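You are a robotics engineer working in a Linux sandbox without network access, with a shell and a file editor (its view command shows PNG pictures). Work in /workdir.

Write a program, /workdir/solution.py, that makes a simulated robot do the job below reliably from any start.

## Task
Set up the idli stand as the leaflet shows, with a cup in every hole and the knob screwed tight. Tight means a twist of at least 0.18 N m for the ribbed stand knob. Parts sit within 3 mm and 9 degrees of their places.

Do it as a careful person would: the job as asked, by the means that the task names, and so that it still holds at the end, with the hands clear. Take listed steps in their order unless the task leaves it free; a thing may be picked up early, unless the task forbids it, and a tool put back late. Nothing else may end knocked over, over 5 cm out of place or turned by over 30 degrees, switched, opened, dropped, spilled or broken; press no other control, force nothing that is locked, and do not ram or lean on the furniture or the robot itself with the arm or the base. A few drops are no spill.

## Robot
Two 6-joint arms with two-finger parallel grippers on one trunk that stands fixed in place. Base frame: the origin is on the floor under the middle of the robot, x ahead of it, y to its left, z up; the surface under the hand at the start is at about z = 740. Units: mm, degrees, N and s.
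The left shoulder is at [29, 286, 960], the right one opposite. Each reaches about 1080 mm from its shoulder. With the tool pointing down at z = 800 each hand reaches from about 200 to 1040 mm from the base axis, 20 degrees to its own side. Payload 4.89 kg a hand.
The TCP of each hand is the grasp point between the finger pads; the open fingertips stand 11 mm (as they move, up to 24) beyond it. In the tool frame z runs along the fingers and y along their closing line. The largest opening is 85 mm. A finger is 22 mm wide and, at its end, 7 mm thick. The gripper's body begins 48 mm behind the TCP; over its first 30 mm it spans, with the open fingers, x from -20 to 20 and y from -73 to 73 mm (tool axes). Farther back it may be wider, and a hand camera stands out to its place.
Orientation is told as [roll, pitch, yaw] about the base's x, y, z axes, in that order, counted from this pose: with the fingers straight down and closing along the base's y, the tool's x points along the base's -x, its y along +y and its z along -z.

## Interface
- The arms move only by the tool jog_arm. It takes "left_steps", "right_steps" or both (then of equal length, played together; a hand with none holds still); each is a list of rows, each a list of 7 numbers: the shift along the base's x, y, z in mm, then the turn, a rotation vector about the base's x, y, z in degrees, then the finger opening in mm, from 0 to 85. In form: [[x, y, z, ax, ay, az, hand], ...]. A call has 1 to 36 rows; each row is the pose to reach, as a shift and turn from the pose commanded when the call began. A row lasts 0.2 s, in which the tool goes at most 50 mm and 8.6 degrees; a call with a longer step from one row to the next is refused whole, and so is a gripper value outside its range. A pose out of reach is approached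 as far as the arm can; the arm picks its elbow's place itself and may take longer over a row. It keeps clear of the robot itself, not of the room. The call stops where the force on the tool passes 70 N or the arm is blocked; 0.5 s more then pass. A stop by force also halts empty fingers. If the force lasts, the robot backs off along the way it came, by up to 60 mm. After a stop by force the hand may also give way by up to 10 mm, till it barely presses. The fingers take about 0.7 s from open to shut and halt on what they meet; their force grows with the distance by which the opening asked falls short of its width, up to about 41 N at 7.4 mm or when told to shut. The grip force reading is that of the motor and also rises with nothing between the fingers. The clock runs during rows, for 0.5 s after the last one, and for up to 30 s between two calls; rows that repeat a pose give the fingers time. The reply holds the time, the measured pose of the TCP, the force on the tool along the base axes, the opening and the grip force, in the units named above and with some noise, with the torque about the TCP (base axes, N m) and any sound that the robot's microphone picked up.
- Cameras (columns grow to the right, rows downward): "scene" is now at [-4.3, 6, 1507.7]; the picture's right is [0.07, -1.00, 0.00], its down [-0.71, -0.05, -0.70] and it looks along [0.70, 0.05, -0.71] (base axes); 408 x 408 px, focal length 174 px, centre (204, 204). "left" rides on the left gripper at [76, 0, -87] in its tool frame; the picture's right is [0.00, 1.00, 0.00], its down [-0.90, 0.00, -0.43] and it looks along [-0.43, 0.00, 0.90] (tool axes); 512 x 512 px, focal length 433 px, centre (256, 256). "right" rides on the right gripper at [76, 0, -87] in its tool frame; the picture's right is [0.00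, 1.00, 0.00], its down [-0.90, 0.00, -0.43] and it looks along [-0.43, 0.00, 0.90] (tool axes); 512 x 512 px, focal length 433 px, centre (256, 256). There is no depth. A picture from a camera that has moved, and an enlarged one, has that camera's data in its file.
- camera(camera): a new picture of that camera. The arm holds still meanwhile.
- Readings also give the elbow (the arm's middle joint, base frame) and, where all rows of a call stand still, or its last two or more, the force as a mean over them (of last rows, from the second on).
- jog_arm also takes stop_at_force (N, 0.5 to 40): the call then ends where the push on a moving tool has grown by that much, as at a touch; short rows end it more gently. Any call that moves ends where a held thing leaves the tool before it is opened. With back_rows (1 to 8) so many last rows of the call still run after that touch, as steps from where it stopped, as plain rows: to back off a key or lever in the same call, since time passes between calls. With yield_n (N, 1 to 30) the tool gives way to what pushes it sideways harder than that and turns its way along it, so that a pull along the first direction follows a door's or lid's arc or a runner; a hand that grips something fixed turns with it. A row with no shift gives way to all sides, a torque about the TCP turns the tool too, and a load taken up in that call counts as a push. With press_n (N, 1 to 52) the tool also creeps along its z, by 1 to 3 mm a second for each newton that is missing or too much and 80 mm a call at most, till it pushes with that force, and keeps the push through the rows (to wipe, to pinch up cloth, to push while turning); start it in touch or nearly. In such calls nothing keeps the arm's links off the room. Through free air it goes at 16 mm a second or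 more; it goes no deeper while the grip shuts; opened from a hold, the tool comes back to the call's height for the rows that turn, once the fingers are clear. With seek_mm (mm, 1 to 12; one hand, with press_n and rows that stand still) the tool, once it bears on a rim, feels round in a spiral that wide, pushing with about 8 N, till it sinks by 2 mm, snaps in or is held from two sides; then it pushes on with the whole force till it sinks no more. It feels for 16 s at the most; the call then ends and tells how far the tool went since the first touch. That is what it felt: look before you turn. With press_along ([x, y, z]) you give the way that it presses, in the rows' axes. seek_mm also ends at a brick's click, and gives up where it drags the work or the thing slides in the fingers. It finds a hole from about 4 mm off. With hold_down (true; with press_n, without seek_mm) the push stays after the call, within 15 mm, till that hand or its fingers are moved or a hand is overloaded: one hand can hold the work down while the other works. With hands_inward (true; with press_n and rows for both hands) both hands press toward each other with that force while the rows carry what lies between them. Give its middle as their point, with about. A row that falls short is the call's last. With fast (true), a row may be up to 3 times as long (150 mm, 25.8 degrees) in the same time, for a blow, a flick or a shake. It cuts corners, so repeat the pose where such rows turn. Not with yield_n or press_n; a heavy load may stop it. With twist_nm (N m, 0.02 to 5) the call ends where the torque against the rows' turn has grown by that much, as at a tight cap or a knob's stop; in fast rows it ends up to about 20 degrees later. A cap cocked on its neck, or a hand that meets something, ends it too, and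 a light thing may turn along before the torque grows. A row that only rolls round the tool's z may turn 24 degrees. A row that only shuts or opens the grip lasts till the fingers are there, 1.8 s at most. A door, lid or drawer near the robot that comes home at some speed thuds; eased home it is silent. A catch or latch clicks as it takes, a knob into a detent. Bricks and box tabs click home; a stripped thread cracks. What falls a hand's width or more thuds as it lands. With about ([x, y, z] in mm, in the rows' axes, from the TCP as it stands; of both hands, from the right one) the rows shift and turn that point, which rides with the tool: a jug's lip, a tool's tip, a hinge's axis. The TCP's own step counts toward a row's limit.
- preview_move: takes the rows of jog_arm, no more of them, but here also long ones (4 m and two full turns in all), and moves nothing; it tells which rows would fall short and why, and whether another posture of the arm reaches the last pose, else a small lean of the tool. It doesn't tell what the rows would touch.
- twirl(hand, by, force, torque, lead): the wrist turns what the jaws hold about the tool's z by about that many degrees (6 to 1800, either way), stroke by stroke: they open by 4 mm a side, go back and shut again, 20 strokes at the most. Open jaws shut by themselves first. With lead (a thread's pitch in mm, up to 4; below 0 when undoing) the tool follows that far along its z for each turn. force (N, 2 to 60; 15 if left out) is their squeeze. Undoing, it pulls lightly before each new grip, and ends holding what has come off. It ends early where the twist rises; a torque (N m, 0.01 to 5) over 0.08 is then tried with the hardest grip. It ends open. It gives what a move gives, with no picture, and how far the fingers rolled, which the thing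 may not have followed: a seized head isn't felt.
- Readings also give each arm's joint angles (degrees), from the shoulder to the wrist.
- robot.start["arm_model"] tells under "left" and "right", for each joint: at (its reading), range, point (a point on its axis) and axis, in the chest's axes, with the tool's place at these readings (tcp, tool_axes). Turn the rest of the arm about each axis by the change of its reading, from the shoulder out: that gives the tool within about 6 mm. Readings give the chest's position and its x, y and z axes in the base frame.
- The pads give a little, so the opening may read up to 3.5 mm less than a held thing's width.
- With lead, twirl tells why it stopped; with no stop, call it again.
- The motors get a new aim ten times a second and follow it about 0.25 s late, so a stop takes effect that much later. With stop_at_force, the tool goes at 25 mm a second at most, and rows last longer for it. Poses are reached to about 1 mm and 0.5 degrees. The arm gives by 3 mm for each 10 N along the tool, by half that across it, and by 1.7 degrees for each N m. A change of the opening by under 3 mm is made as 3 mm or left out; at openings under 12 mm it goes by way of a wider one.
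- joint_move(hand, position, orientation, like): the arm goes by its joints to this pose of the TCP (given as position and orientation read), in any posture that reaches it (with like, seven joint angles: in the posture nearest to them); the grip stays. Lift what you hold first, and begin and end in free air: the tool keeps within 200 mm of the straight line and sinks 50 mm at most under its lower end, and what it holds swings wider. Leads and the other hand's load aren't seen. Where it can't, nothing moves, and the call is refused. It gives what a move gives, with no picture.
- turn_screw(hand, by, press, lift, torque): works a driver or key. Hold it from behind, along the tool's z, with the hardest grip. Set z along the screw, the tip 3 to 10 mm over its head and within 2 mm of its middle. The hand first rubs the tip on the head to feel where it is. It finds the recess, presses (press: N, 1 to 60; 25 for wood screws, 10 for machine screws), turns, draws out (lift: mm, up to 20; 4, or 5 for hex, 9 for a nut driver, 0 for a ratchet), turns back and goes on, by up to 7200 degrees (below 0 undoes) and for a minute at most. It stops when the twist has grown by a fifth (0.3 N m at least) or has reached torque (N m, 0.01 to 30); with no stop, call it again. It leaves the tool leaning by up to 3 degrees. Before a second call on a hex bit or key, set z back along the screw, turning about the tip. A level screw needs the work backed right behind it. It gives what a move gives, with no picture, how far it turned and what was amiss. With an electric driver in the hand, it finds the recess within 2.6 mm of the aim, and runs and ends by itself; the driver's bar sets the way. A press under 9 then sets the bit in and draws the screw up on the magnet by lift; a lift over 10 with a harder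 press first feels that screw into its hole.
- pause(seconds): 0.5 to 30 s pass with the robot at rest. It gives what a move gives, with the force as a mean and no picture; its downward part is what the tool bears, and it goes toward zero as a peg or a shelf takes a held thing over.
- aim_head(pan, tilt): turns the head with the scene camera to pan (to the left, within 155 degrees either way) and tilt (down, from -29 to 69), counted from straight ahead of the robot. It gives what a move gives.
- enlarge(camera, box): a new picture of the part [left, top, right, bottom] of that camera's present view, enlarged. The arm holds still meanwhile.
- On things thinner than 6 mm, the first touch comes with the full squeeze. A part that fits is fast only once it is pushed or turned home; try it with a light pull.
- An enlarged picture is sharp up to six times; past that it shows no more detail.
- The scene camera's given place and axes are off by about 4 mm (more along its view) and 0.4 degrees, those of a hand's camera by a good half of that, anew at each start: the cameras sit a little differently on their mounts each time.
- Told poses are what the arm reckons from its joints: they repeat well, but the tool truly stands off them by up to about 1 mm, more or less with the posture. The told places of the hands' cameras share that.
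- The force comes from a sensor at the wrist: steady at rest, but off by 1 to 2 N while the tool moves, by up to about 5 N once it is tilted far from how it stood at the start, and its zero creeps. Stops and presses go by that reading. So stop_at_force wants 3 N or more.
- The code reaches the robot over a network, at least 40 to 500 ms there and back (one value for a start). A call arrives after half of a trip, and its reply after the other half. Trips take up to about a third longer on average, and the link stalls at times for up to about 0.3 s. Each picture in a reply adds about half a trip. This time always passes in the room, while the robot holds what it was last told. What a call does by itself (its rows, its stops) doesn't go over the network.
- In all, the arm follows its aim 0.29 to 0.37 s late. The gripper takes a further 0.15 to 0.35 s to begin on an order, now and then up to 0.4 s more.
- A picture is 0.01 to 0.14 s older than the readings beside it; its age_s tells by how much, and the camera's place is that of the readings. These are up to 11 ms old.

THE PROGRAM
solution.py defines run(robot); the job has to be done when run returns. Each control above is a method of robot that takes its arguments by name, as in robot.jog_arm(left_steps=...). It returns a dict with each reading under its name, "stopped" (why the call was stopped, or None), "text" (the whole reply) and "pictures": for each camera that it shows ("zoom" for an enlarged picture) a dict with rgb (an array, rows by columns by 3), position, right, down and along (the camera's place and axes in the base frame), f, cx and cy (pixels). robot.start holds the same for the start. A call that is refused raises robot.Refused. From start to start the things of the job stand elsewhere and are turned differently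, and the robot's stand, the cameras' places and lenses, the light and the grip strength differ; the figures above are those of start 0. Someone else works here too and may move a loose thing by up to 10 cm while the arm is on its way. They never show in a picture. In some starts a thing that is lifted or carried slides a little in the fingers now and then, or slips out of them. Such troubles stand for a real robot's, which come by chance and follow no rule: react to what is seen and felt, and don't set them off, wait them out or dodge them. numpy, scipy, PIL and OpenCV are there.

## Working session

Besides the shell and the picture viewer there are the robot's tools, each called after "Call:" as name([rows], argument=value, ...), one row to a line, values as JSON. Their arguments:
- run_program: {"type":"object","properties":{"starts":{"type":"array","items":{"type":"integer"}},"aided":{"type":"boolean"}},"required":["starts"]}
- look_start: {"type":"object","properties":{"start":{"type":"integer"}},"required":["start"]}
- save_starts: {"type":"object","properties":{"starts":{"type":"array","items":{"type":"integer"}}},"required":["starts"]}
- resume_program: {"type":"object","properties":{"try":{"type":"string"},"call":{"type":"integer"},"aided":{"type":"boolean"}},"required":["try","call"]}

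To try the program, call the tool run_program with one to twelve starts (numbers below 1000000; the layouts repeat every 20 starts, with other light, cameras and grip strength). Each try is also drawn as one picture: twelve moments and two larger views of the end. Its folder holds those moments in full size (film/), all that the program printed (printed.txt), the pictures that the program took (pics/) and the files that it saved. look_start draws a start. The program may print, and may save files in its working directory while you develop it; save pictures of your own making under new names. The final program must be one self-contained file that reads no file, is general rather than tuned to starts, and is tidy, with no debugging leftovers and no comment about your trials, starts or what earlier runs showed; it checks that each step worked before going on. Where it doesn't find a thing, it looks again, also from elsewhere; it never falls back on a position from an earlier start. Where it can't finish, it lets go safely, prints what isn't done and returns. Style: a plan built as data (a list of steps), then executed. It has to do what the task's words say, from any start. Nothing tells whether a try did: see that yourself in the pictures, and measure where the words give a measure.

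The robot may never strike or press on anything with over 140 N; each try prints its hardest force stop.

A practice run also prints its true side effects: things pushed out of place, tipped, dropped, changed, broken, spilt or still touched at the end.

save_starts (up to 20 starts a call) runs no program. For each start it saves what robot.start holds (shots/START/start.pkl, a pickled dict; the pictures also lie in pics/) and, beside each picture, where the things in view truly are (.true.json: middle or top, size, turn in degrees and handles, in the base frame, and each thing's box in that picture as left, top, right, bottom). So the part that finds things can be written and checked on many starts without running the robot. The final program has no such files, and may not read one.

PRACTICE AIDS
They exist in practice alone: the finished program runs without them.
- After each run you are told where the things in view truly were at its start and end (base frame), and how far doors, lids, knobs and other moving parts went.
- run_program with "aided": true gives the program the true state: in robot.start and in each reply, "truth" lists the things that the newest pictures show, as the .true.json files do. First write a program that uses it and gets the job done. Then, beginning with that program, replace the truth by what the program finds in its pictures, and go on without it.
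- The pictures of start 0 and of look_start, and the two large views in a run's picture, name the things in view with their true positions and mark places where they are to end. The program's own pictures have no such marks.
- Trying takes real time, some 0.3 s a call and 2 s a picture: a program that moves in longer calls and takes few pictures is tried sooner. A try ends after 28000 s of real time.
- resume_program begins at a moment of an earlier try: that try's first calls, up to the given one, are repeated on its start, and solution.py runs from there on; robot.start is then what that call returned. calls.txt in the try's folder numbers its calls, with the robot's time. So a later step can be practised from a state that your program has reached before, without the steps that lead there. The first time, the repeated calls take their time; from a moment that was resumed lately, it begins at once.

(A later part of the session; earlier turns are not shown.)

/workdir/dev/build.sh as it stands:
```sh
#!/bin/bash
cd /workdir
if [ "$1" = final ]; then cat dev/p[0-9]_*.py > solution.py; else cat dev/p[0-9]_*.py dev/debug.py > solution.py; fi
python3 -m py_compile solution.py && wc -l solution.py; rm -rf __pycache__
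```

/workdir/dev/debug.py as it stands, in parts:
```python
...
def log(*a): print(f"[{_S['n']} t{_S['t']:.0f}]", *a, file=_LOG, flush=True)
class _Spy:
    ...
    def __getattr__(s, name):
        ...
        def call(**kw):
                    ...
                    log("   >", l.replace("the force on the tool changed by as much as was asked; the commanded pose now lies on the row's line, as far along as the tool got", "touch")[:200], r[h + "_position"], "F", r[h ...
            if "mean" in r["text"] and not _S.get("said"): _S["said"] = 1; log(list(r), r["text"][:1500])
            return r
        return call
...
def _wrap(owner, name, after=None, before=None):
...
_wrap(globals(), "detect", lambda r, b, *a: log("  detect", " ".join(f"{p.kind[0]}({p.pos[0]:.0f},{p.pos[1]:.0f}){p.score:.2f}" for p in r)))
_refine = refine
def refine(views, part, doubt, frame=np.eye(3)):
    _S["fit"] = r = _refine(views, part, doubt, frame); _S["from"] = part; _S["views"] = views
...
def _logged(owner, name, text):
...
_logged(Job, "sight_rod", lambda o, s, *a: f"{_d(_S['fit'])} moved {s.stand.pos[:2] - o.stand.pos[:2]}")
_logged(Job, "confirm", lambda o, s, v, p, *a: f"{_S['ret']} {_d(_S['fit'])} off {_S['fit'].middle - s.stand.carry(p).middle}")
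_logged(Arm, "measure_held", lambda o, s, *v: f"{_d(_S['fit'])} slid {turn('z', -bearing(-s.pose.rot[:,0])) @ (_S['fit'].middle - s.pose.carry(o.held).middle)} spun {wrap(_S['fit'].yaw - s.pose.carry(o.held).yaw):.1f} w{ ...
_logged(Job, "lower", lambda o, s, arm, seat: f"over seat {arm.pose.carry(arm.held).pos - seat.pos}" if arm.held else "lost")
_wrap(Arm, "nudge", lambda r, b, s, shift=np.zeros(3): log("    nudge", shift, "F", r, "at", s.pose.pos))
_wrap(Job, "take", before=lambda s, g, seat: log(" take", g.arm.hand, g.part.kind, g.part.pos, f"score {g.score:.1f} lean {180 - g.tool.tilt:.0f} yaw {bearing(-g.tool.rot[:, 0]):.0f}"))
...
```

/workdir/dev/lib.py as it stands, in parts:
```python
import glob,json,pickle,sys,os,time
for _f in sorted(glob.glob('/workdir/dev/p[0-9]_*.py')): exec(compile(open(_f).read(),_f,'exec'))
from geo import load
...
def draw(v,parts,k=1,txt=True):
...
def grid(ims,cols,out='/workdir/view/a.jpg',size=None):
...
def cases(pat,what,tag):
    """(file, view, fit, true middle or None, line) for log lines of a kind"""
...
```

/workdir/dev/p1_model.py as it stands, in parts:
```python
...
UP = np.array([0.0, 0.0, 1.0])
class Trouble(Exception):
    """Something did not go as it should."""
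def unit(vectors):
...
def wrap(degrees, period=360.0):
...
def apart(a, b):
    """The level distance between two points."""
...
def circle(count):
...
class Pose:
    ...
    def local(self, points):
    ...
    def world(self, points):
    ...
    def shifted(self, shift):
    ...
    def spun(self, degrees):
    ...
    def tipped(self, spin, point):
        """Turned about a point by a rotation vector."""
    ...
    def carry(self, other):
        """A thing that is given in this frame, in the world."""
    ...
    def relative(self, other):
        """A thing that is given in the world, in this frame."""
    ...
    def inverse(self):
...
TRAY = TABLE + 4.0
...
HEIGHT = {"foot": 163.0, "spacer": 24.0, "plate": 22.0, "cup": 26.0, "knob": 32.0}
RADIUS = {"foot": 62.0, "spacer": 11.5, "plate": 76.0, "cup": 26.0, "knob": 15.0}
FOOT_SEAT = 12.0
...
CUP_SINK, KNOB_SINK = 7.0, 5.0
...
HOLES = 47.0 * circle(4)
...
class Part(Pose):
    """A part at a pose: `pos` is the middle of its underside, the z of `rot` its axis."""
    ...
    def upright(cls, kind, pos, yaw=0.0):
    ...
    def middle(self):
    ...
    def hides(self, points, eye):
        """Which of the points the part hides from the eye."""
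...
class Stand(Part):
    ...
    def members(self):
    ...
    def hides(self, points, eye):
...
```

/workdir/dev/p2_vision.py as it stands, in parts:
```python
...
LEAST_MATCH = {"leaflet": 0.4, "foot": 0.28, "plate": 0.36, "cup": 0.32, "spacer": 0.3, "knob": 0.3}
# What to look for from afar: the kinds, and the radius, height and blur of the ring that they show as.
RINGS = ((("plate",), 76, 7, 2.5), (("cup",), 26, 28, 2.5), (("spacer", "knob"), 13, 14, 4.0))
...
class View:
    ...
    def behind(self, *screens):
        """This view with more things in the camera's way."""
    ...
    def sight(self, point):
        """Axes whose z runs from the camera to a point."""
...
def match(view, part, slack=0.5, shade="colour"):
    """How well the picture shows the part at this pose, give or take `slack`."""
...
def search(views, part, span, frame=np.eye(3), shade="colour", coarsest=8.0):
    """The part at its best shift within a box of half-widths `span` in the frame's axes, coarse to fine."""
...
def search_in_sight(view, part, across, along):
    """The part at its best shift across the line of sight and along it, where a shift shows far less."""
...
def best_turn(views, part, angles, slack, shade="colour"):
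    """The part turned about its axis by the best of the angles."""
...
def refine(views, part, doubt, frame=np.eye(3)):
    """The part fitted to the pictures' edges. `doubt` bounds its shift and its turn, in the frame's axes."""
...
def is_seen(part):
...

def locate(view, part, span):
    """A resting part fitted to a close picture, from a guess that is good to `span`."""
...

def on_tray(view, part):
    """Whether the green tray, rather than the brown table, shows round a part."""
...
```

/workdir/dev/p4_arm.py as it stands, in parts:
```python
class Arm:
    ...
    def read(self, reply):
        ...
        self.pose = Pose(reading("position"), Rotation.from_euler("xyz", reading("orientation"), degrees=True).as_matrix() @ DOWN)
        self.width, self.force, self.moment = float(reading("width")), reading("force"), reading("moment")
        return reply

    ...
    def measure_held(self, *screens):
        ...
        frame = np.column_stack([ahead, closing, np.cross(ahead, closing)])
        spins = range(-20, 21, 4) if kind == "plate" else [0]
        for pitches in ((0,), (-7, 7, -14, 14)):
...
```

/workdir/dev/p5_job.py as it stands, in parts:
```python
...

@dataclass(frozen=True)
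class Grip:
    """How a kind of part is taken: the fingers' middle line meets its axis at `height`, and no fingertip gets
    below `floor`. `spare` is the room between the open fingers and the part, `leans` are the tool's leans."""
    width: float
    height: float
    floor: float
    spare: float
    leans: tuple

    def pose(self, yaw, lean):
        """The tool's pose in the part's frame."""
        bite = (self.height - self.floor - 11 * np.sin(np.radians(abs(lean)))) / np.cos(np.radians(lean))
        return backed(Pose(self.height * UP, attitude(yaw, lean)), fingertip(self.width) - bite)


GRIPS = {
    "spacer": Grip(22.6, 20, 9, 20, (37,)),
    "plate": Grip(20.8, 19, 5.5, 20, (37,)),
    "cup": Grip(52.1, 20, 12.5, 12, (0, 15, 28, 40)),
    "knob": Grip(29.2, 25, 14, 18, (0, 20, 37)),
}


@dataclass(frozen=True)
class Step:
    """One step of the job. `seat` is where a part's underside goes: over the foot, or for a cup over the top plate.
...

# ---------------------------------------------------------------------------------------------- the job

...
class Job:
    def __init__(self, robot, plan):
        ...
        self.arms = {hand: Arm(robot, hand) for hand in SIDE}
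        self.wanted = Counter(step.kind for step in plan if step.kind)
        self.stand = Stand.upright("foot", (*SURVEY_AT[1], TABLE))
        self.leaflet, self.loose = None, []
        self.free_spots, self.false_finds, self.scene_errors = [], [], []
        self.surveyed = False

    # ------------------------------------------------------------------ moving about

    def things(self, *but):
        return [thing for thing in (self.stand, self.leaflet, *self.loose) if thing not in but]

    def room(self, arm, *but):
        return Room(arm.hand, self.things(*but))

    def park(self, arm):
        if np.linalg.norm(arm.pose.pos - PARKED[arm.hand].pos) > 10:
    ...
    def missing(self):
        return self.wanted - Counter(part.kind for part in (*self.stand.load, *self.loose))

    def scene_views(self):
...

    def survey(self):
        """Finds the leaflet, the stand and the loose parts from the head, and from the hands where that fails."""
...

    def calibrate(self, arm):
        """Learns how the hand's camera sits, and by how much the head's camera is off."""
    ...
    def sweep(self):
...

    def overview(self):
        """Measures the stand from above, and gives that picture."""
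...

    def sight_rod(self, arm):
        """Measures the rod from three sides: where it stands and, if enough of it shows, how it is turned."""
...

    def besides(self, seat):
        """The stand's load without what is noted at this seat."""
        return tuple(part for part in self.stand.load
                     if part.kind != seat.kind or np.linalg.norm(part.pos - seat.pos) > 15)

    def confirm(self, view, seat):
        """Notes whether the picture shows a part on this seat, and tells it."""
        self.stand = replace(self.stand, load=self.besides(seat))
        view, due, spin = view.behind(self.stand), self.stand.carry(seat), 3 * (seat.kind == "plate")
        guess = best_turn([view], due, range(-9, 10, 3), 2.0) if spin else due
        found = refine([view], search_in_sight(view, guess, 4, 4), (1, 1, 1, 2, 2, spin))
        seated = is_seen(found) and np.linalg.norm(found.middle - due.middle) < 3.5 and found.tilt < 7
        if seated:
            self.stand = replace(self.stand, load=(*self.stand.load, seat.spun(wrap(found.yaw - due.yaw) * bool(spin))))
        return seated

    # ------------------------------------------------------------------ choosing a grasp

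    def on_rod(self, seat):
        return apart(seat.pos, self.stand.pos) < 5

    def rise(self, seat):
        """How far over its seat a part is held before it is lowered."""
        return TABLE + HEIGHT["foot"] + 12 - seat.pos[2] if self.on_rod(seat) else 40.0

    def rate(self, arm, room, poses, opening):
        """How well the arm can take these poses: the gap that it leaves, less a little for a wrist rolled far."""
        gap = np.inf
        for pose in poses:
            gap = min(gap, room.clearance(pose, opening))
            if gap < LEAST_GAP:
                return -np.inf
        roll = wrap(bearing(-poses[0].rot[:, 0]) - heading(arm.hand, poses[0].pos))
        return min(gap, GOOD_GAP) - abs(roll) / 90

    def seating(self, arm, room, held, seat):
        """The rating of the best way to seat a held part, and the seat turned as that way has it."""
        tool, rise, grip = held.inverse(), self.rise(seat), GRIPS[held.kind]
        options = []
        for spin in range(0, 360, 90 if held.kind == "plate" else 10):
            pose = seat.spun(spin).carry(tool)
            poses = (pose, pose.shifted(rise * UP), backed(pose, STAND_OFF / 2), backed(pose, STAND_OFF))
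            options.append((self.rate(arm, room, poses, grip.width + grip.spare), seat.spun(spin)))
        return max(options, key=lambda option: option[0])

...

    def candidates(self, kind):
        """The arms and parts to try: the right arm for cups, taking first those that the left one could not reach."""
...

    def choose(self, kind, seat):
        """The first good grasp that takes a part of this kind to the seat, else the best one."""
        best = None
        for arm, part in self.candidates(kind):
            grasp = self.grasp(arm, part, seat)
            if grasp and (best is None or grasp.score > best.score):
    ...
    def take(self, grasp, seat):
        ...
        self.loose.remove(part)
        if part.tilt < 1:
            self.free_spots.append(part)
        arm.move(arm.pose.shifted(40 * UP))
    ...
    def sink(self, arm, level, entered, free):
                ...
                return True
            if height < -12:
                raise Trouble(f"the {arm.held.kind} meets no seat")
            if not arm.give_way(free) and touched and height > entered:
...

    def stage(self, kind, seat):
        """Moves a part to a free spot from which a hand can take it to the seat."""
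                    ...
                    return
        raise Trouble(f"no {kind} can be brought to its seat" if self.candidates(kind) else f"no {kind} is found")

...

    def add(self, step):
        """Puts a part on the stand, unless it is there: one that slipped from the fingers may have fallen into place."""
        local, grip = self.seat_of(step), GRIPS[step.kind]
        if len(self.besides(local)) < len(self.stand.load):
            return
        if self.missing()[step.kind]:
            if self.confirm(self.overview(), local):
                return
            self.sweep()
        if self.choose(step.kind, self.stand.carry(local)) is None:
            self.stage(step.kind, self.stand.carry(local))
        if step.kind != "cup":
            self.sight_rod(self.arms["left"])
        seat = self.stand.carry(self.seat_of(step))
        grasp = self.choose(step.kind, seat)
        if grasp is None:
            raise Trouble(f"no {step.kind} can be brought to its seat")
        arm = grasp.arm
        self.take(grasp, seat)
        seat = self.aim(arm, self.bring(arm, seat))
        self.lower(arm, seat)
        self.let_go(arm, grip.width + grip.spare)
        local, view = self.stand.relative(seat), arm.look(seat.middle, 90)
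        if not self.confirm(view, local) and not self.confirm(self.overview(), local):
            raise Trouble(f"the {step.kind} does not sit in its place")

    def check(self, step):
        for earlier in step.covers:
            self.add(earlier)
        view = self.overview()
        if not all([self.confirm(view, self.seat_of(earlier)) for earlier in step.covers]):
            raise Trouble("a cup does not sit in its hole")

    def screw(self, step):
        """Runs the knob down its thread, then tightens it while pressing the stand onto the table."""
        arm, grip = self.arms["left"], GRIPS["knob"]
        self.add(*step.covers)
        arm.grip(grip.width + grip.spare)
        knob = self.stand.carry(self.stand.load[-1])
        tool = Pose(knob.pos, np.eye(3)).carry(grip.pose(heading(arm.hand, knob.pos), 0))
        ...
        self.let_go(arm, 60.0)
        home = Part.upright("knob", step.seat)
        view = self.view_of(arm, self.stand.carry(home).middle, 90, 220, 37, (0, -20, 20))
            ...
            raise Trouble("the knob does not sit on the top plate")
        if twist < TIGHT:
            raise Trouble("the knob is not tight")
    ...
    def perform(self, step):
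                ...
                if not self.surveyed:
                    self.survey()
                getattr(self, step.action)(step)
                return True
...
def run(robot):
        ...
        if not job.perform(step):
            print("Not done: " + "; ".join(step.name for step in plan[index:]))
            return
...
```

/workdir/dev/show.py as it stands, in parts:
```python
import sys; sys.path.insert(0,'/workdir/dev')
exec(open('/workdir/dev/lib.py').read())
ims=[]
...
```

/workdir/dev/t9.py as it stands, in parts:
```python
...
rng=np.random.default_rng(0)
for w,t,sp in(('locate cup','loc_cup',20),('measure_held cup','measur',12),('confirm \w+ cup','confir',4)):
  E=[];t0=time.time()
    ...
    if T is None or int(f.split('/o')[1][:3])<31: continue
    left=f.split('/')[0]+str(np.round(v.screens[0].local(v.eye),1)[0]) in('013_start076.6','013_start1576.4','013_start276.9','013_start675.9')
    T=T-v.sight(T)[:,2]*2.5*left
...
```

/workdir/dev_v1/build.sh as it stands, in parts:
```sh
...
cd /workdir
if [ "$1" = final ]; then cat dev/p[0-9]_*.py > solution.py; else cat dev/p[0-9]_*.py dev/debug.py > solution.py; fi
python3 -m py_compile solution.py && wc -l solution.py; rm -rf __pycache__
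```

View /workdir/view/a.jpg

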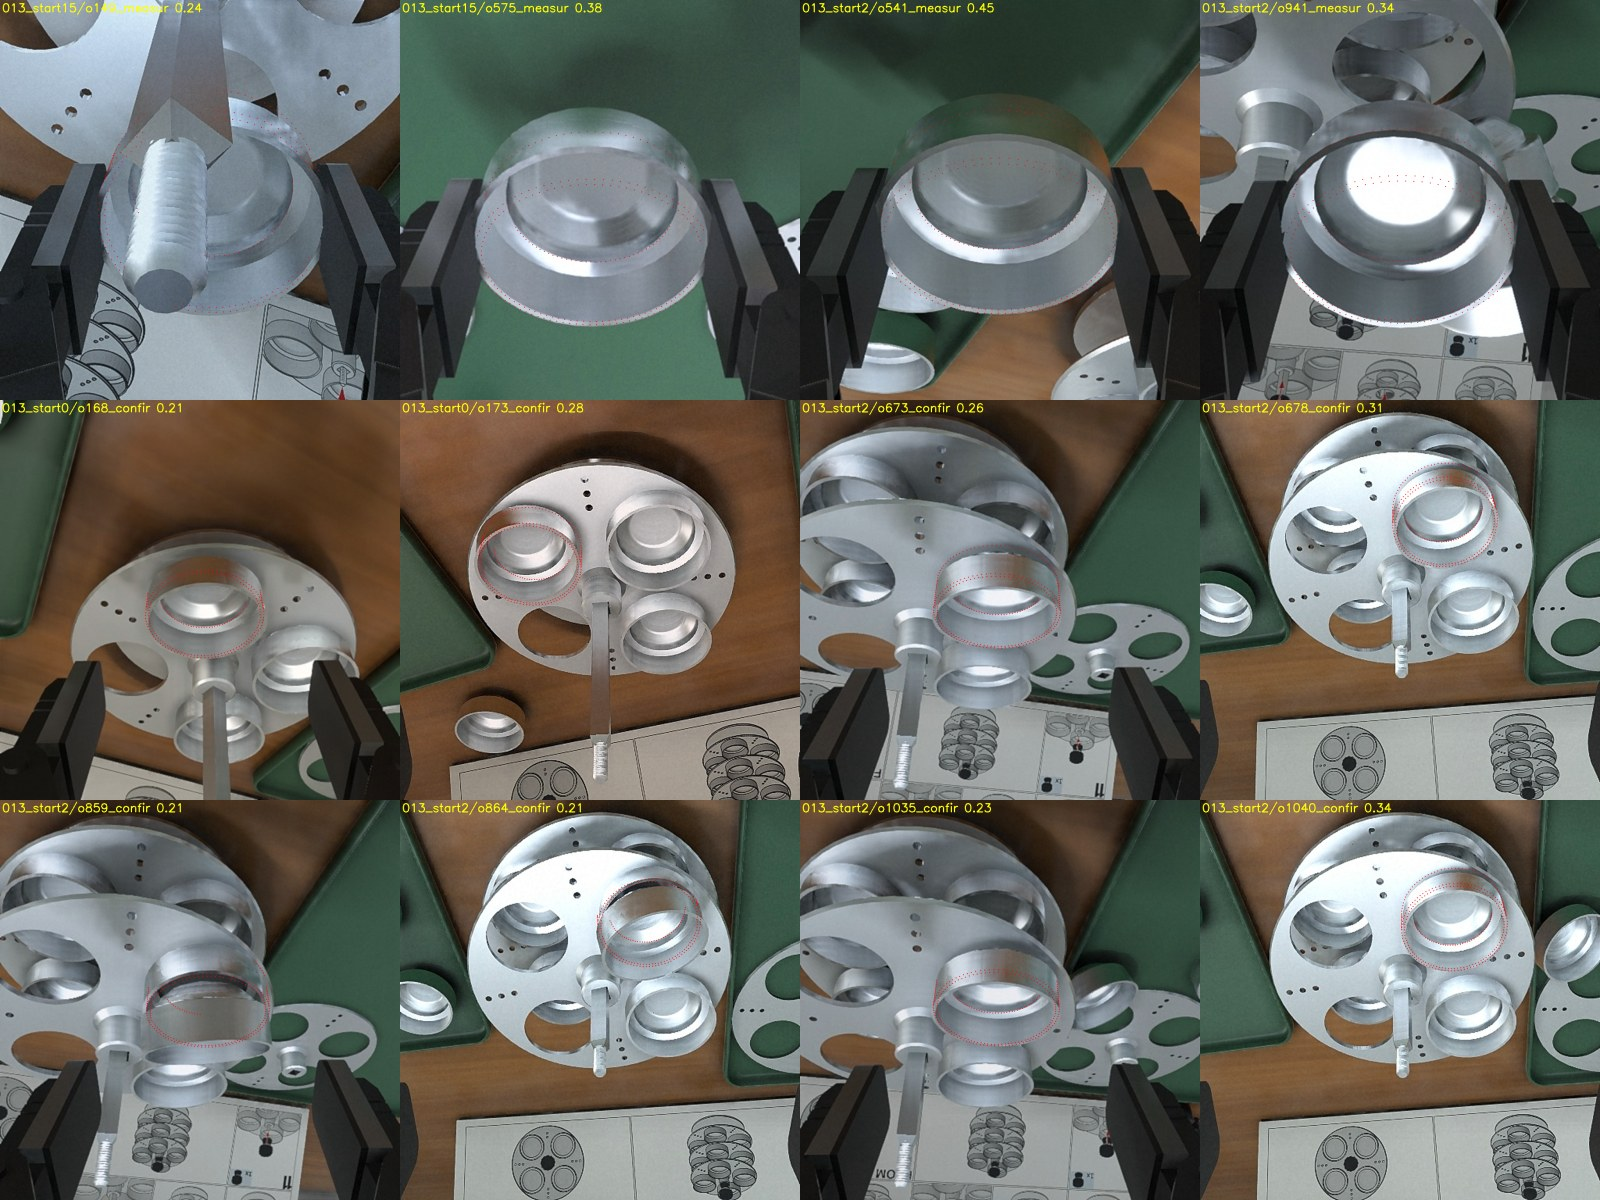

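```bash
cd /workdir; python3 - <<'E'
import re
s=open('dev/p2_vision.py').read()
old=s[s.index('def locate(view, part, span):'):s.index('def on_tray(view, part):')]
new='''def fit_among(view, expected, variants, span, doubt, frame=np.eye(3)):
    """The part as expected, unless one of the variants, searched for within `span`, fits the picture clearly better."""
    found = refine([view], expected, doubt, frame)
    if found.score < CLEAR_MATCH:
        rough = sorted((search_in_sight(view, variant, span, 10) for variant in variants), key=lambda p: -match(view, p, 1.5))
        best = max((refine([view], guess, doubt, frame) for guess in rough[:4]), key=lambda part: part.score)
        if best.score > found.score + 0.04:
            return best
    return found


def tilted(part):
    """The part at the tilts that it may have when it rests on an edge."""
    step = 3 if part.kind == "plate" else 8
    spins = [step * np.array([x, y, 0]) for x, y in product(range(-2, 3), repeat=2) if x * x + y * y <= 5]
    return [part.tipped(spin, part.world(HEIGHT[part.kind] * UP)) for spin in spins]


def locate(view, part, span):
    """A resting part fitted to a close picture, from a guess that is good to `span`."""
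    spin = 3 * (part.kind == "plate")
    part = search_in_sight(view, part, span, 10)
    if spin:
        part = search_in_sight(view, best_turn([view], part, range(-45, 45, 3), 2.0), 6, 10)
    level = refine([view], part, (3, 3, 3, 0, 0, spin))
    leaning = fit_among(view, level, tilted(level), 8, (3, 3, 3, 3, 3, spin))
    return leaning if leaning.score > level.score + 0.04 else level


'''
s=s.replace(old,new)
s=s.replace('# What to look for from afar','CLEAR_MATCH = 0.52\n# What to look for from afar')
open('dev/p2_vision.py','w').write(s)
E
cat > dev/t11.py <<'E'
import sys; sys.path.insert(0,'/workdir/dev')
exec(open('/workdir/dev/lib.py').read())
rng=np.random.default_rng(0)
ims=[]
for w,t in(('locate cup','loc_cup'),('measure_held cup','measur'),(r'confirm \w+ cup','confir')):
  E=[];t0=time.time()
  for f,v,p,T,l in list(cases('013_*',w,t)):
    if T is None or int(f.split('/o')[1][:3])<31: continue
    tt=int(re.search(r'\] tilt (\d+)',l)[1])
    left=f.split('/')[0]+str(np.round(v.screens[0].local(v.eye),1)[0]) in('013_start076.6','013_start1576.4','013_start276.9','013_start675.9')
    T=T-v.sight(T)[:,2]*2.5*left
    g=Part.upright('cup',T-13*UP+rng.normal(0,.7,3))
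    if t=='loc_cup': q=locate(v,g.shifted(rng.normal(0,3,3)*[1,1,.5]),20)
    elif t=='measur':
        c=v.screens[0].rot[:,1]; a=unit(np.cross(c,UP)); fr=np.column_stack([a,c,np.cross(a,c)])
        q=fit_among(v,g,[g.tipped(k*c,g.world(20*UP)) for k in range(-28,29,7)],12,(2,2,2,.5,3,0),fr)
    else: q=fit_among(v,g,tilted(g),8,(1.5,1.5,1.5,2,2,0))
    e=(q.middle-T)@v.sight(T); E.append((*e,q.tilt-tt,q.score))
    if abs(e[2])>2.5 or np.abs(e[:2]).max()>3.2 or q.score<.38 or abs(q.tilt-tt)>2.5 or tt>2:
        print(f,e,round(q.score,2),'tilt',round(q.tilt,1),tt); im=draw(v,[q],2,False); cv2.putText(im,f+f' {q.score:.2f}',(5,30),0,1,(0,255,255),2); ims.append(im)
  E=np.array(E); print(w,len(E),np.median(E,0),E.std(0),E[:,4].min().round(2),'t',(time.time()-t0)/len(E))
grid(ims[:20],5,size=360)
E
time python3 dev/t11.py
```

```text
013_start2/o123_loc_cup [-0.85  0.11  0.53] 0.53 tilt 6.7 6
locate cup 27 [0.49 0.17 0.22 0.   0.55] [1.11 0.6  0.5  0.13 0.03] 0.49 t 1.2485028461173728
013_start15/o149_measur [1.23 1.5  1.05] 0.3 tilt 0.4 0
013_start15/o236_measur [1.35 1.95 1.69] 0.33 tilt 0.4 0
013_start15/o575_measur [ 0.95 -1.16  0.87] 0.53 tilt 8.5 8
013_start15/o741_measur [2.2  0.68 1.41] 0.47 tilt 2.7 3
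013_start2/o110_measur [-0.53  0.2  -0.38] 0.37 tilt 0.2 0
013_start2/o130_measur [-1.33  0.61 -1.54] 0.47 tilt 6.4 6
013_start2/o541_measur [-0.69  1.23  0.7 ] 0.55 tilt 7.2 7
013_start2/o941_measur [-0.55  1.47  1.6 ] 0.51 tilt 26.3 27
013_start2/o945_measur [-1.43  1.21 -0.91] 0.38 tilt 13.0 12
013_start6/o387_measur [ 0.72 -0.78  0.9 ] 0.52 tilt 2.3 3
013_start6/o566_measur [ 1.3  -1.4   1.69] 0.41 tilt 1.1 3
measure_held cup 38 [0.71 0.33 0.47 0.24 0.46] [1.13 0.92 0.76 0.49 0.05] 0.3 t 1.3953507950431423
013_start0/o168_confir [ 1.73  0.77 -0.08] 0.26 tilt 10.3 9
013_start0/o173_confir [0.09 1.7  1.61] 0.44 tilt 9.0 9
013_start0/o189_confir [-0.3   1.49  1.35] 0.44 tilt 9.1 9
013_start15/o226_confir [ 1.82 -0.3  -0.3 ] 0.38 tilt 9.6 0
013_start2/o119_confir [-0.78 -0.84  0.02] 0.37 tilt 0.1 0
013_start2/o139_confir [-0.88  0.13  1.25] 0.35 tilt 0.9 1
013_start2/o365_confir [-0.86  0.68  0.1 ] 0.37 tilt 0.3 0
013_start2/o654_confir [-1.28  0.35  0.52] 0.33 tilt 0.2 0
013_start2/o673_confir [-0.08 -0.13 -2.05] 0.35 tilt 7.6 7
013_start2/o678_confir [-1.14 -1.22  0.27] 0.44 tilt 7.3 7
013_start2/o694_confir [-0.8  -1.17  0.49] 0.43 tilt 7.2 7
013_start2/o859_confir [ 0.86 -0.44  2.41] 0.22 tilt 0.9 4
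013_start2/o864_confir [-1.65  3.92 -6.31] 0.27 tilt 16.9 4
013_start2/o880_confir [-2.24  4.56 -1.37] 0.26 tilt 18.4 4
013_start2/o1035_confir [-0.83  0.81 -0.36] 0.38 tilt 7.0 7
013_start2/o1040_confir [-0.92 -0.37 -0.21] 0.4 tilt 6.7 7
013_start2/o1056_confir [-1.03 -0.69 -0.49] 0.42 tilt 6.7 7
013_start2/o1141_confir [-0.94 -0.32 -0.42] 0.42 tilt 6.8 7
013_start6/o120_confir [1.48 1.09 0.57] 0.34 tilt 0.4 0
confirm \w+ cup 51 [0.18 0.48 0.57 0.24 0.44] [1.22 1.18 1.43 2.94 0.06] 0.22 t 2.5262443131091548
real	3m36.412s
user	3m38.771s
sys	0m10.163s
```

View /workdir/view/a.jpg

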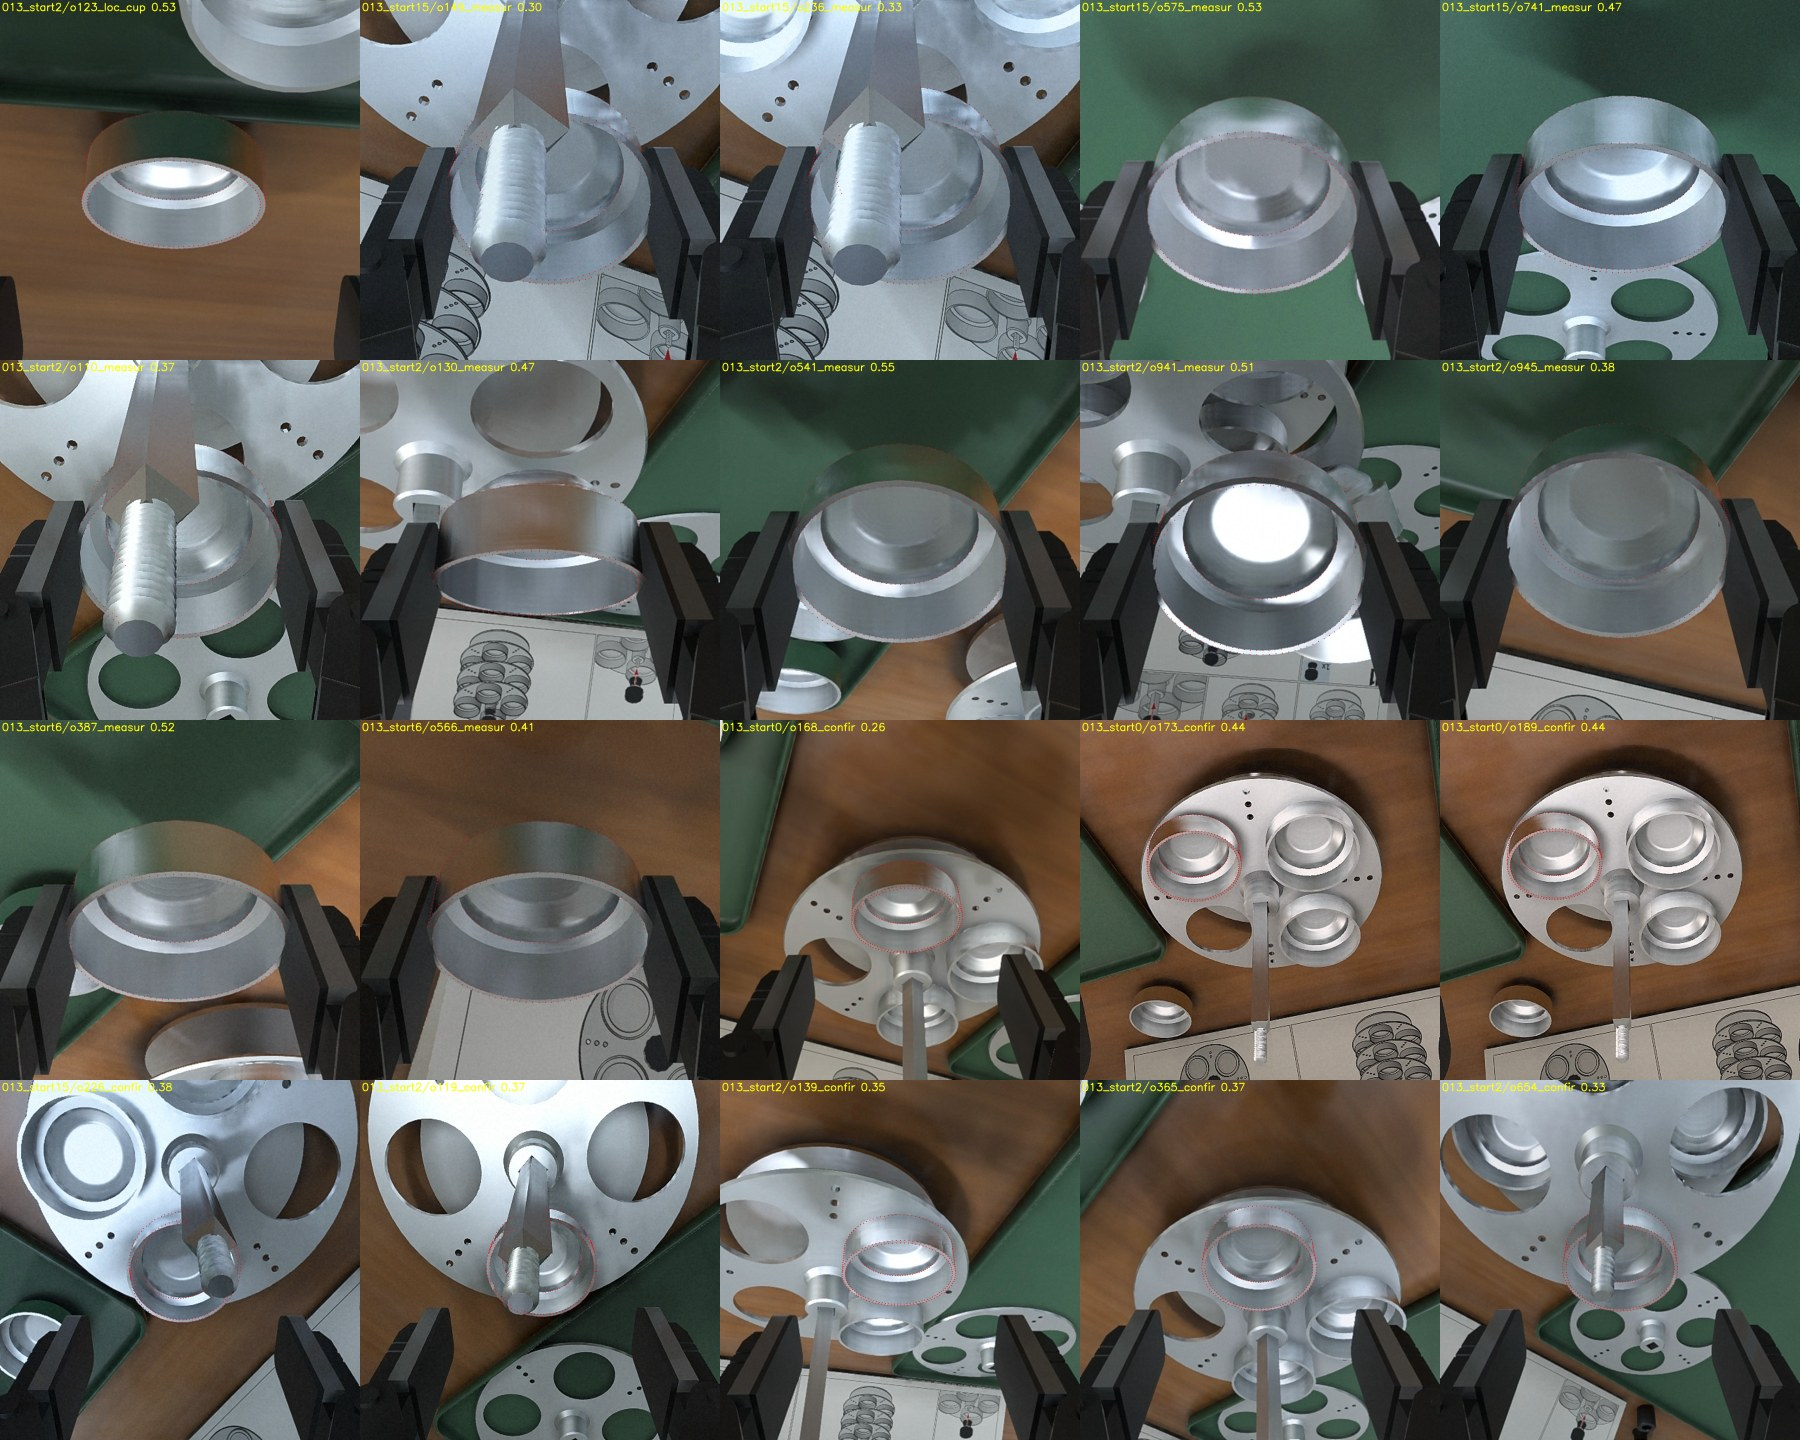

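```bash
cd /workdir; python3 - <<'E'
def sub(path, pairs):
    s=open(path).read()
    for a,b in pairs:
        if isinstance(a,tuple):
            i=s.index(a[0]); j=s.index(a[1],i) if a[1] else len(s); s=s[:i]+b+s[j:]
        else:
            assert s.count(a)==1,(a,s.count(a)); s=s.replace(a,b)
    open(path,'w').write(s)
open('dev/sub.py','w').write('''def sub(path, pairs):
    path='/workdir/dev/'+path
    s=open(path).read()
    for a,b in pairs:
        if isinstance(a,tuple):
            i=s.index(a[0]); j=s.index(a[1],i) if a[1] else len(s); s=s[:i]+b+s[j:]
        else:
            assert s.count(a)==1,(a,s.count(a)); s=s.replace(a,b)
    open(path,'w').write(s)
''')
sub('dev/p2_vision.py',[('CLEAR_MATCH = 0.52','CLEAR_MATCH = 0.47')])
sub('dev/p4_arm.py',[
('''        self.width, self.force, self.moment = float(reading("width")), reading("force"), reading("moment")
''','''        self.width, self.moment = float(reading("width")), reading("moment")
        self.force = reading("mean force" if f"{self.hand}_mean force" in reply else "force")
'''),
(('        spins = range(-20, 21, 4)',None),'''        pivot = part.world(GRIPS[kind].height * UP)
        turns = product((0, -6, 6), range(-16, 17, 4)) if kind == "plate" else product(range(-28, 29, 7), [0])
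        variants = [part.spun(spin).tipped(pitch * closing, pivot) for pitch, spin in turns]
        found = fit_among(view, part, variants, 12, (2, 2, 2, 1, 3, 3 * (kind == "plate")), frame)
        if is_seen(found):
            self.held = self.pose.relative(found)
        return is_seen(found)
''')])
sub('dev/p5_job.py',[
(('@dataclass(frozen=True)\nclass Step','# ---------------------------------------------------------------------------------------------- the job'),'''@dataclass(frozen=True)
class Step:
    """One step of the job. `seat` is where a part's underside goes: over the foot, or for a cup over the top plate."""
    action: str
    name: str
    kind: str = ""
    tier: int = 0
    seat: tuple = ()


def make_plan():
    steps, level = [], FOOT_SEAT
    for tier in (1, 2, 3):
        for kind in ("spacer", "plate"):
            steps.append(Step("add", f"slide {kind} {tier} down the rod", kind, tier, (0, 0, level)))
            level += HEIGHT[kind]
        for number, hole in enumerate(HOLES, 1):
            steps.append(Step("add", f"set cup {number} into plate {tier}", "cup", tier, (*hole[:2], -CUP_SINK)))
        steps.append(Step("check", f"check the cups of plate {tier}", "cup", tier))
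    steps.append(Step("add", "set the knob on the rod's thread", "knob", seat=(0, 0, HEIGHT["foot"] - KNOB_SINK)))
    steps.append(Step("screw", "screw the knob tight", "knob", seat=(0, 0, level)))
    steps.append(Step("leave", "draw the hands clear"))
    return steps


'''),
('''        self.wanted = Counter(step.kind for step in plan if step.kind)
''','''        self.additions = [step for step in plan if step.action == "add"]
'''),
('''        return self.wanted - Counter(part.kind for part in (*self.stand.load, *self.loose))
''','''        return Counter(step.kind for step in self.additions) - Counter(part.kind for part in (*self.stand.load, *self.loose))

    def fellows(self, step):
        """The steps that add the parts which this step is about."""
        return [other for other in self.additions if (other.kind, other.tier) == (step.kind, step.tier)]
'''),
(('    def survey(self):','    def calibrate(self, arm):'),'''    def survey(self, step):
        """Finds the leaflet, the stand and the loose parts from the head, and from the hands where that fails."""
        for arm in self.arms.values():
            arm.grip(85.0)
            self.park(arm)
        views = self.scene_views()
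        leaflet = max(map(find_leaflet, views), key=lambda guess: guess.score)
        stand = find_stand(views, self.stand)
        if not (is_seen(leaflet) and is_seen(stand)):
            raise Trouble("the stand or the leaflet behind it does not show")
        self.leaflet, self.stand, self.loose = leaflet, stand, []
        self.take_in(detect([view.behind(leaflet, stand) for view in views], [stand]))
        for arm in self.arms.values():
            if not arm.mount.any():
                self.calibrate(arm)
        self.inspect_all(step)
        self.sweep()
        self.surveyed = True

    def take_in(self, parts):
        for part in parts:
            refuted = any(other.kind == part.kind and apart(other.pos, part.pos) < 8 for other in self.false_finds)
            if self.missing()[part.kind] and not refuted:
                self.loose.append(part)

'''),
(('    def besides(self, seat):','    # ------------------------------------------------------------------ choosing a grasp'),'''    def besides(self, seat):
        """The stand's load without what is noted at this seat."""
        return tuple(part for part in self.stand.load
                     if part.kind != seat.kind or np.linalg.norm(part.pos - seat.pos) > 15)

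    def is_filled(self, step):
        return len(self.besides(self.seat_of(step))) < len(self.stand.load)

    def astray(self, seat):
        """The loose parts that lie at a seat."""
        return [part for part in self.loose if part.kind == seat.kind and apart(part.middle, seat.middle) < 30]

    def inspect(self, view, seat):
        """Notes what a picture shows at a seat: a part that sits right, one that lies askew, or none.
        Tells whether one sits right."""
        due, spin = self.stand.carry(seat), 3 * (seat.kind == "plate")
        self.stand = replace(self.stand, load=self.besides(seat))
        self.loose = [part for part in self.loose if part not in self.astray(due)]
        view = view.behind(self.stand)
        guess = best_turn([view], due, range(-9, 10, 3), 2.0) if spin else due
        found = fit_among(view, guess, tilted(guess), 12, (1.5, 1.5, 1.5, 2, 2, spin))
        if not is_seen(found):
            return False
        rise, depth = found.middle[2] - due.middle[2], 11.0 if seat.kind == "knob" else 3.0
        if apart(found.middle, due.middle) > 3.5 or not -depth < rise < 3.0 or found.tilt > 5:
            self.loose.append(found)
            return False
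        seat = seat.spun(wrap(found.yaw - due.yaw) * bool(spin)).shifted(rise * UP * (seat.kind == "knob"))
        self.stand = replace(self.stand, load=(*self.stand.load, seat))
        return True

    def inspect_all(self, step):
        """Measures the stand and inspects the seats that a step is about, from more sides where one is in doubt."""
        doubtful = self.fellows(step)
        for turns in ((0, -20, 20, -40, 40), (45, 60, 30), (-45, -60, -30)):
            view = self.overview(turns)
            noted = [other for other in doubtful if self.is_filled(other)]
            doubtful = [other for other in doubtful if not self.inspect(view, self.seat_of(other))
                        and (other in noted or self.astray(self.stand.carry(self.seat_of(other))) or self.missing()[other.kind])]
            if not doubtful:
                break

'''),
(('    def overview(self):','    def sight_rod('),'''    def overview(self, turns):
        """Measures the stand from above, and gives that picture."""
        arm = self.arms["left"]
        arm.grip(85.0)
        view = self.view_of(arm, self.stand.world(self.stack_top() * UP), 110, 280, 15, turns)
        self.stand = self.fit_stand(view)
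        return view

'''),
('''            options.append((self.rate(arm, room, poses, grip.width + grip.spare), seat.spun(spin)))
''','''            rim = seat.middle + rise * UP + RADIUS[seat.kind] * circle(24)
            hidden = foot.hides(rim, poses[1].world(arm.camera.pos)).mean()
            options.append((self.rate(arm, room, poses, grip.width + grip.spare) - 20 * hidden, seat.spun(spin)))
'''),
('''        tool, rise, grip = held.inverse(), self.rise(seat), GRIPS[held.kind]
''','''        tool, rise, grip, foot = held.inverse(), self.rise(seat), GRIPS[held.kind], self.stand.members()[0]
'''),
('''        """The rating of the best way to seat a held part, and the seat turned as that way has it."""''',
'''        """The rating of the best way to seat a held part in plain view, and the seat turned as that way has it."""'''),
(('    def candidates(self, kind):','    def choose('),'''    def candidates(self, seat):
        """The arms and parts to try for a seat. A part that lies askew there is the only choice; else the right arm
        comes first for cups, taking first those that the left one could not reach."""
        parts = self.astray(seat) or [part for part in self.loose if part.kind == seat.kind]
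        parts.sort(key=lambda part: apart(part.pos, SHOULDER["left"]))
        by_left = [(self.arms["left"], part) for part in parts]
        by_right = [(self.arms["right"], part) for part in reversed(parts)]
        return by_right + by_left if seat.kind == "cup" else by_left + by_right

'''),
('''    def choose(self, kind, seat):
        """The first good grasp that takes a part of this kind to the seat, else the best one."""
        best = None
        for arm, part in self.candidates(kind):''','''    def choose(self, seat):
        """The first good grasp that takes a part to the seat, else the best one."""
        best = None
        for arm, part in self.candidates(seat):'''),
('''        if part.tilt < 1:
            self.free_spots.append(part)''','''        if part.tilt < 1 and part.pos[2] < TRAY + 3:
            self.free_spots.append(part)'''),
('''            if height < -12:
''','''            if touched and height > entered + 7 and arm.held.kind == "cup":
                raise Trouble("something is in the cup's way")
            if height < -12:
'''),
('''    def stage(self, kind, seat):''','''    def stage(self, seat):'''),
('''        for arm, part in self.candidates(kind):
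            for spot''','''        for arm, part in self.candidates(seat):
            for spot'''),
('''        raise Trouble(f"no {kind} can be brought to its seat" if self.candidates(kind) else f"no {kind} is found")''',
'''        raise Trouble(f"no {seat.kind} " + ("can be brought to its seat" if self.candidates(seat) else "is found"))'''),
(('    def add(self, step):','        knob = self.stand.carry(self.stand.load[-1])'),'''    def add(self, step):
        """Puts a part on the stand, unless it is there: one that slipped from the fingers may have fallen into place."""
        if self.is_filled(step):
            return
        if step.kind != "cup":
            self.sight_rod(self.arms["left"])
        seat, grip = self.stand.carry(self.seat_of(step)), GRIPS[step.kind]
        grasp = self.choose(seat)
        if grasp is None:
            self.stage(seat)
            grasp = self.choose(seat)
        if grasp is None:
            raise Trouble(f"no {step.kind} can be brought to its seat")
        arm = grasp.arm
        self.take(grasp, seat)
        seat = self.aim(arm, self.bring(arm, seat))
        self.lower(arm, seat)
        self.let_go(arm, grip.width + grip.spare)
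        if not self.inspect(arm.look(seat.middle, 90), self.stand.relative(seat)):
            self.inspect_all(step)
        if not self.is_filled(step):
            raise Trouble(f"the {step.kind} does not sit in its place")

    def check(self, step):
        for earlier in self.fellows(step):
            self.add(earlier)
        self.inspect_all(step)
        if not all(map(self.is_filled, self.fellows(step))):
            raise Trouble("a cup does not sit in its hole")

    def screw(self, step):
        """Runs the knob down its thread, then tightens it while pressing the stand onto the table."""
        arm, grip = self.arms["left"], GRIPS["knob"]
        self.add(*self.fellows(step))
        arm.grip(grip.width + grip.spare)
'''),
(('        home = Part.upright("knob", step.seat)','        if twist < TIGHT'),'''        view = self.view_of(arm, self.stand.world(step.seat), 90, 220, 37, (0, -20, 20))
        self.stand = self.fit_stand(view)
        if not self.inspect(view, self.seat_of(step)) or self.stand.load[-1].pos[2] > step.seat[2] + 2:
            raise Trouble("the knob does not sit on the top plate")
'''),
('''                    self.survey()
''','''                    self.survey(step)
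'''),
('''                self.surveyed = False
        return False
''','''                self.surveyed = False
        return False

    def give_up(self):
        """Sets down what is held and draws the hands clear, as far as that can be done."""
        for action in (self.free_hands, self.leave):
            try:
                action()
            except (Trouble, self.robot.Refused) as trouble:
                print(f"giving up: {trouble}")
'''),
('''            print("Not done: "''','''            job.give_up()
            print("Not done: "'''),
])
sub('dev/debug.py',[
('_logged(Job, "confirm"','_logged(Job, "inspect"'),
('''_refine = refine
''','''_wrap(globals(), "fit_among", lambda r, b, v, *a: _S.update(fit=r, views=[v]))
_refine = refine
'''),
('''            if "mean" in r["text"] and not _S.get("said"): _S["said"] = 1; log(list(r), r["text"][:1500])
''',''),
('''_wrap(Arm, "nudge", lambda r, b, s, shift=np.zeros(3): log("    nudge", shift, "F", r, "at", s.pose.pos))''','''_wrap(Arm, "nudge", lambda r, b, s, shift=np.zeros(3): shift.any() and log("    nudge", shift, "F", r, "at", s.pose.pos))'''),
])
E
dev/build.sh; sed -n '/def screw/,/def leave/p' dev/p5_job.py
```

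```text
1550 solution.py
    def screw(self, step):
        """Runs the knob down its thread, then tightens it while pressing the stand onto the table."""
        arm, grip = self.arms["left"], GRIPS["knob"]
        self.add(*self.fellows(step))
        arm.grip(grip.width + grip.spare)
        knob = self.stand.carry(self.stand.load[-1])
        tool = Pose(knob.pos, np.eye(3)).carry(grip.pose(heading(arm.hand, knob.pos), 0))
        self.travel(arm, tool)
        for _ in range(5):
            reply = arm.read(self.robot.twirl(hand=arm.hand, by=1440, lead=PITCH, torque=SNUG))
            if "twist at the wrist rose" in reply["text"]:
                break
        else:
            raise Trouble("the knob does not come home")
        arm.move(tool.shifted((arm.pose.pos[2] - tool.pos[2]) * UP))
        arm.grip(0.0)
        arm.follow([arm.pose] * 3, press_n=20.0)
        slack = arm.moment[2]
        arm.follow(blend(arm.hand, arm.pose, arm.pose.spun(28), swing=1.0), press_n=20.0, twist_nm=TIGHTEN_TO)
        twist = arm.moment[2] - slack
        self.let_go(arm, 60.0)
        view = self.view_of(arm, self.stand.world(step.seat), 90, 220, 37, (0, -20, 20))
        self.stand = self.fit_stand(view)
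        if not self.inspect(view, self.seat_of(step)) or self.stand.load[-1].pos[2] > step.seat[2] + 2:
            raise Trouble("the knob does not sit on the top plate")
        if twist < TIGHT:
            raise Trouble("the knob is not tight")

    def leave(self, step=None):
```

```bash
cd /workdir; python3 - <<'E'
exec(open('dev/sub.py').read())
sub('p5_job.py',[
('''        self.loose = [part for part in self.loose if part not in self.astray(due)]
        view = view.behind''','''        view = view.behind'''),
('''            return False
        rise, depth''','''            return False
        self.loose = [part for part in self.loose if part not in self.astray(due)]
        rise, depth'''),
])
E
dev/build.sh
```

```text
1550 solution.py
```

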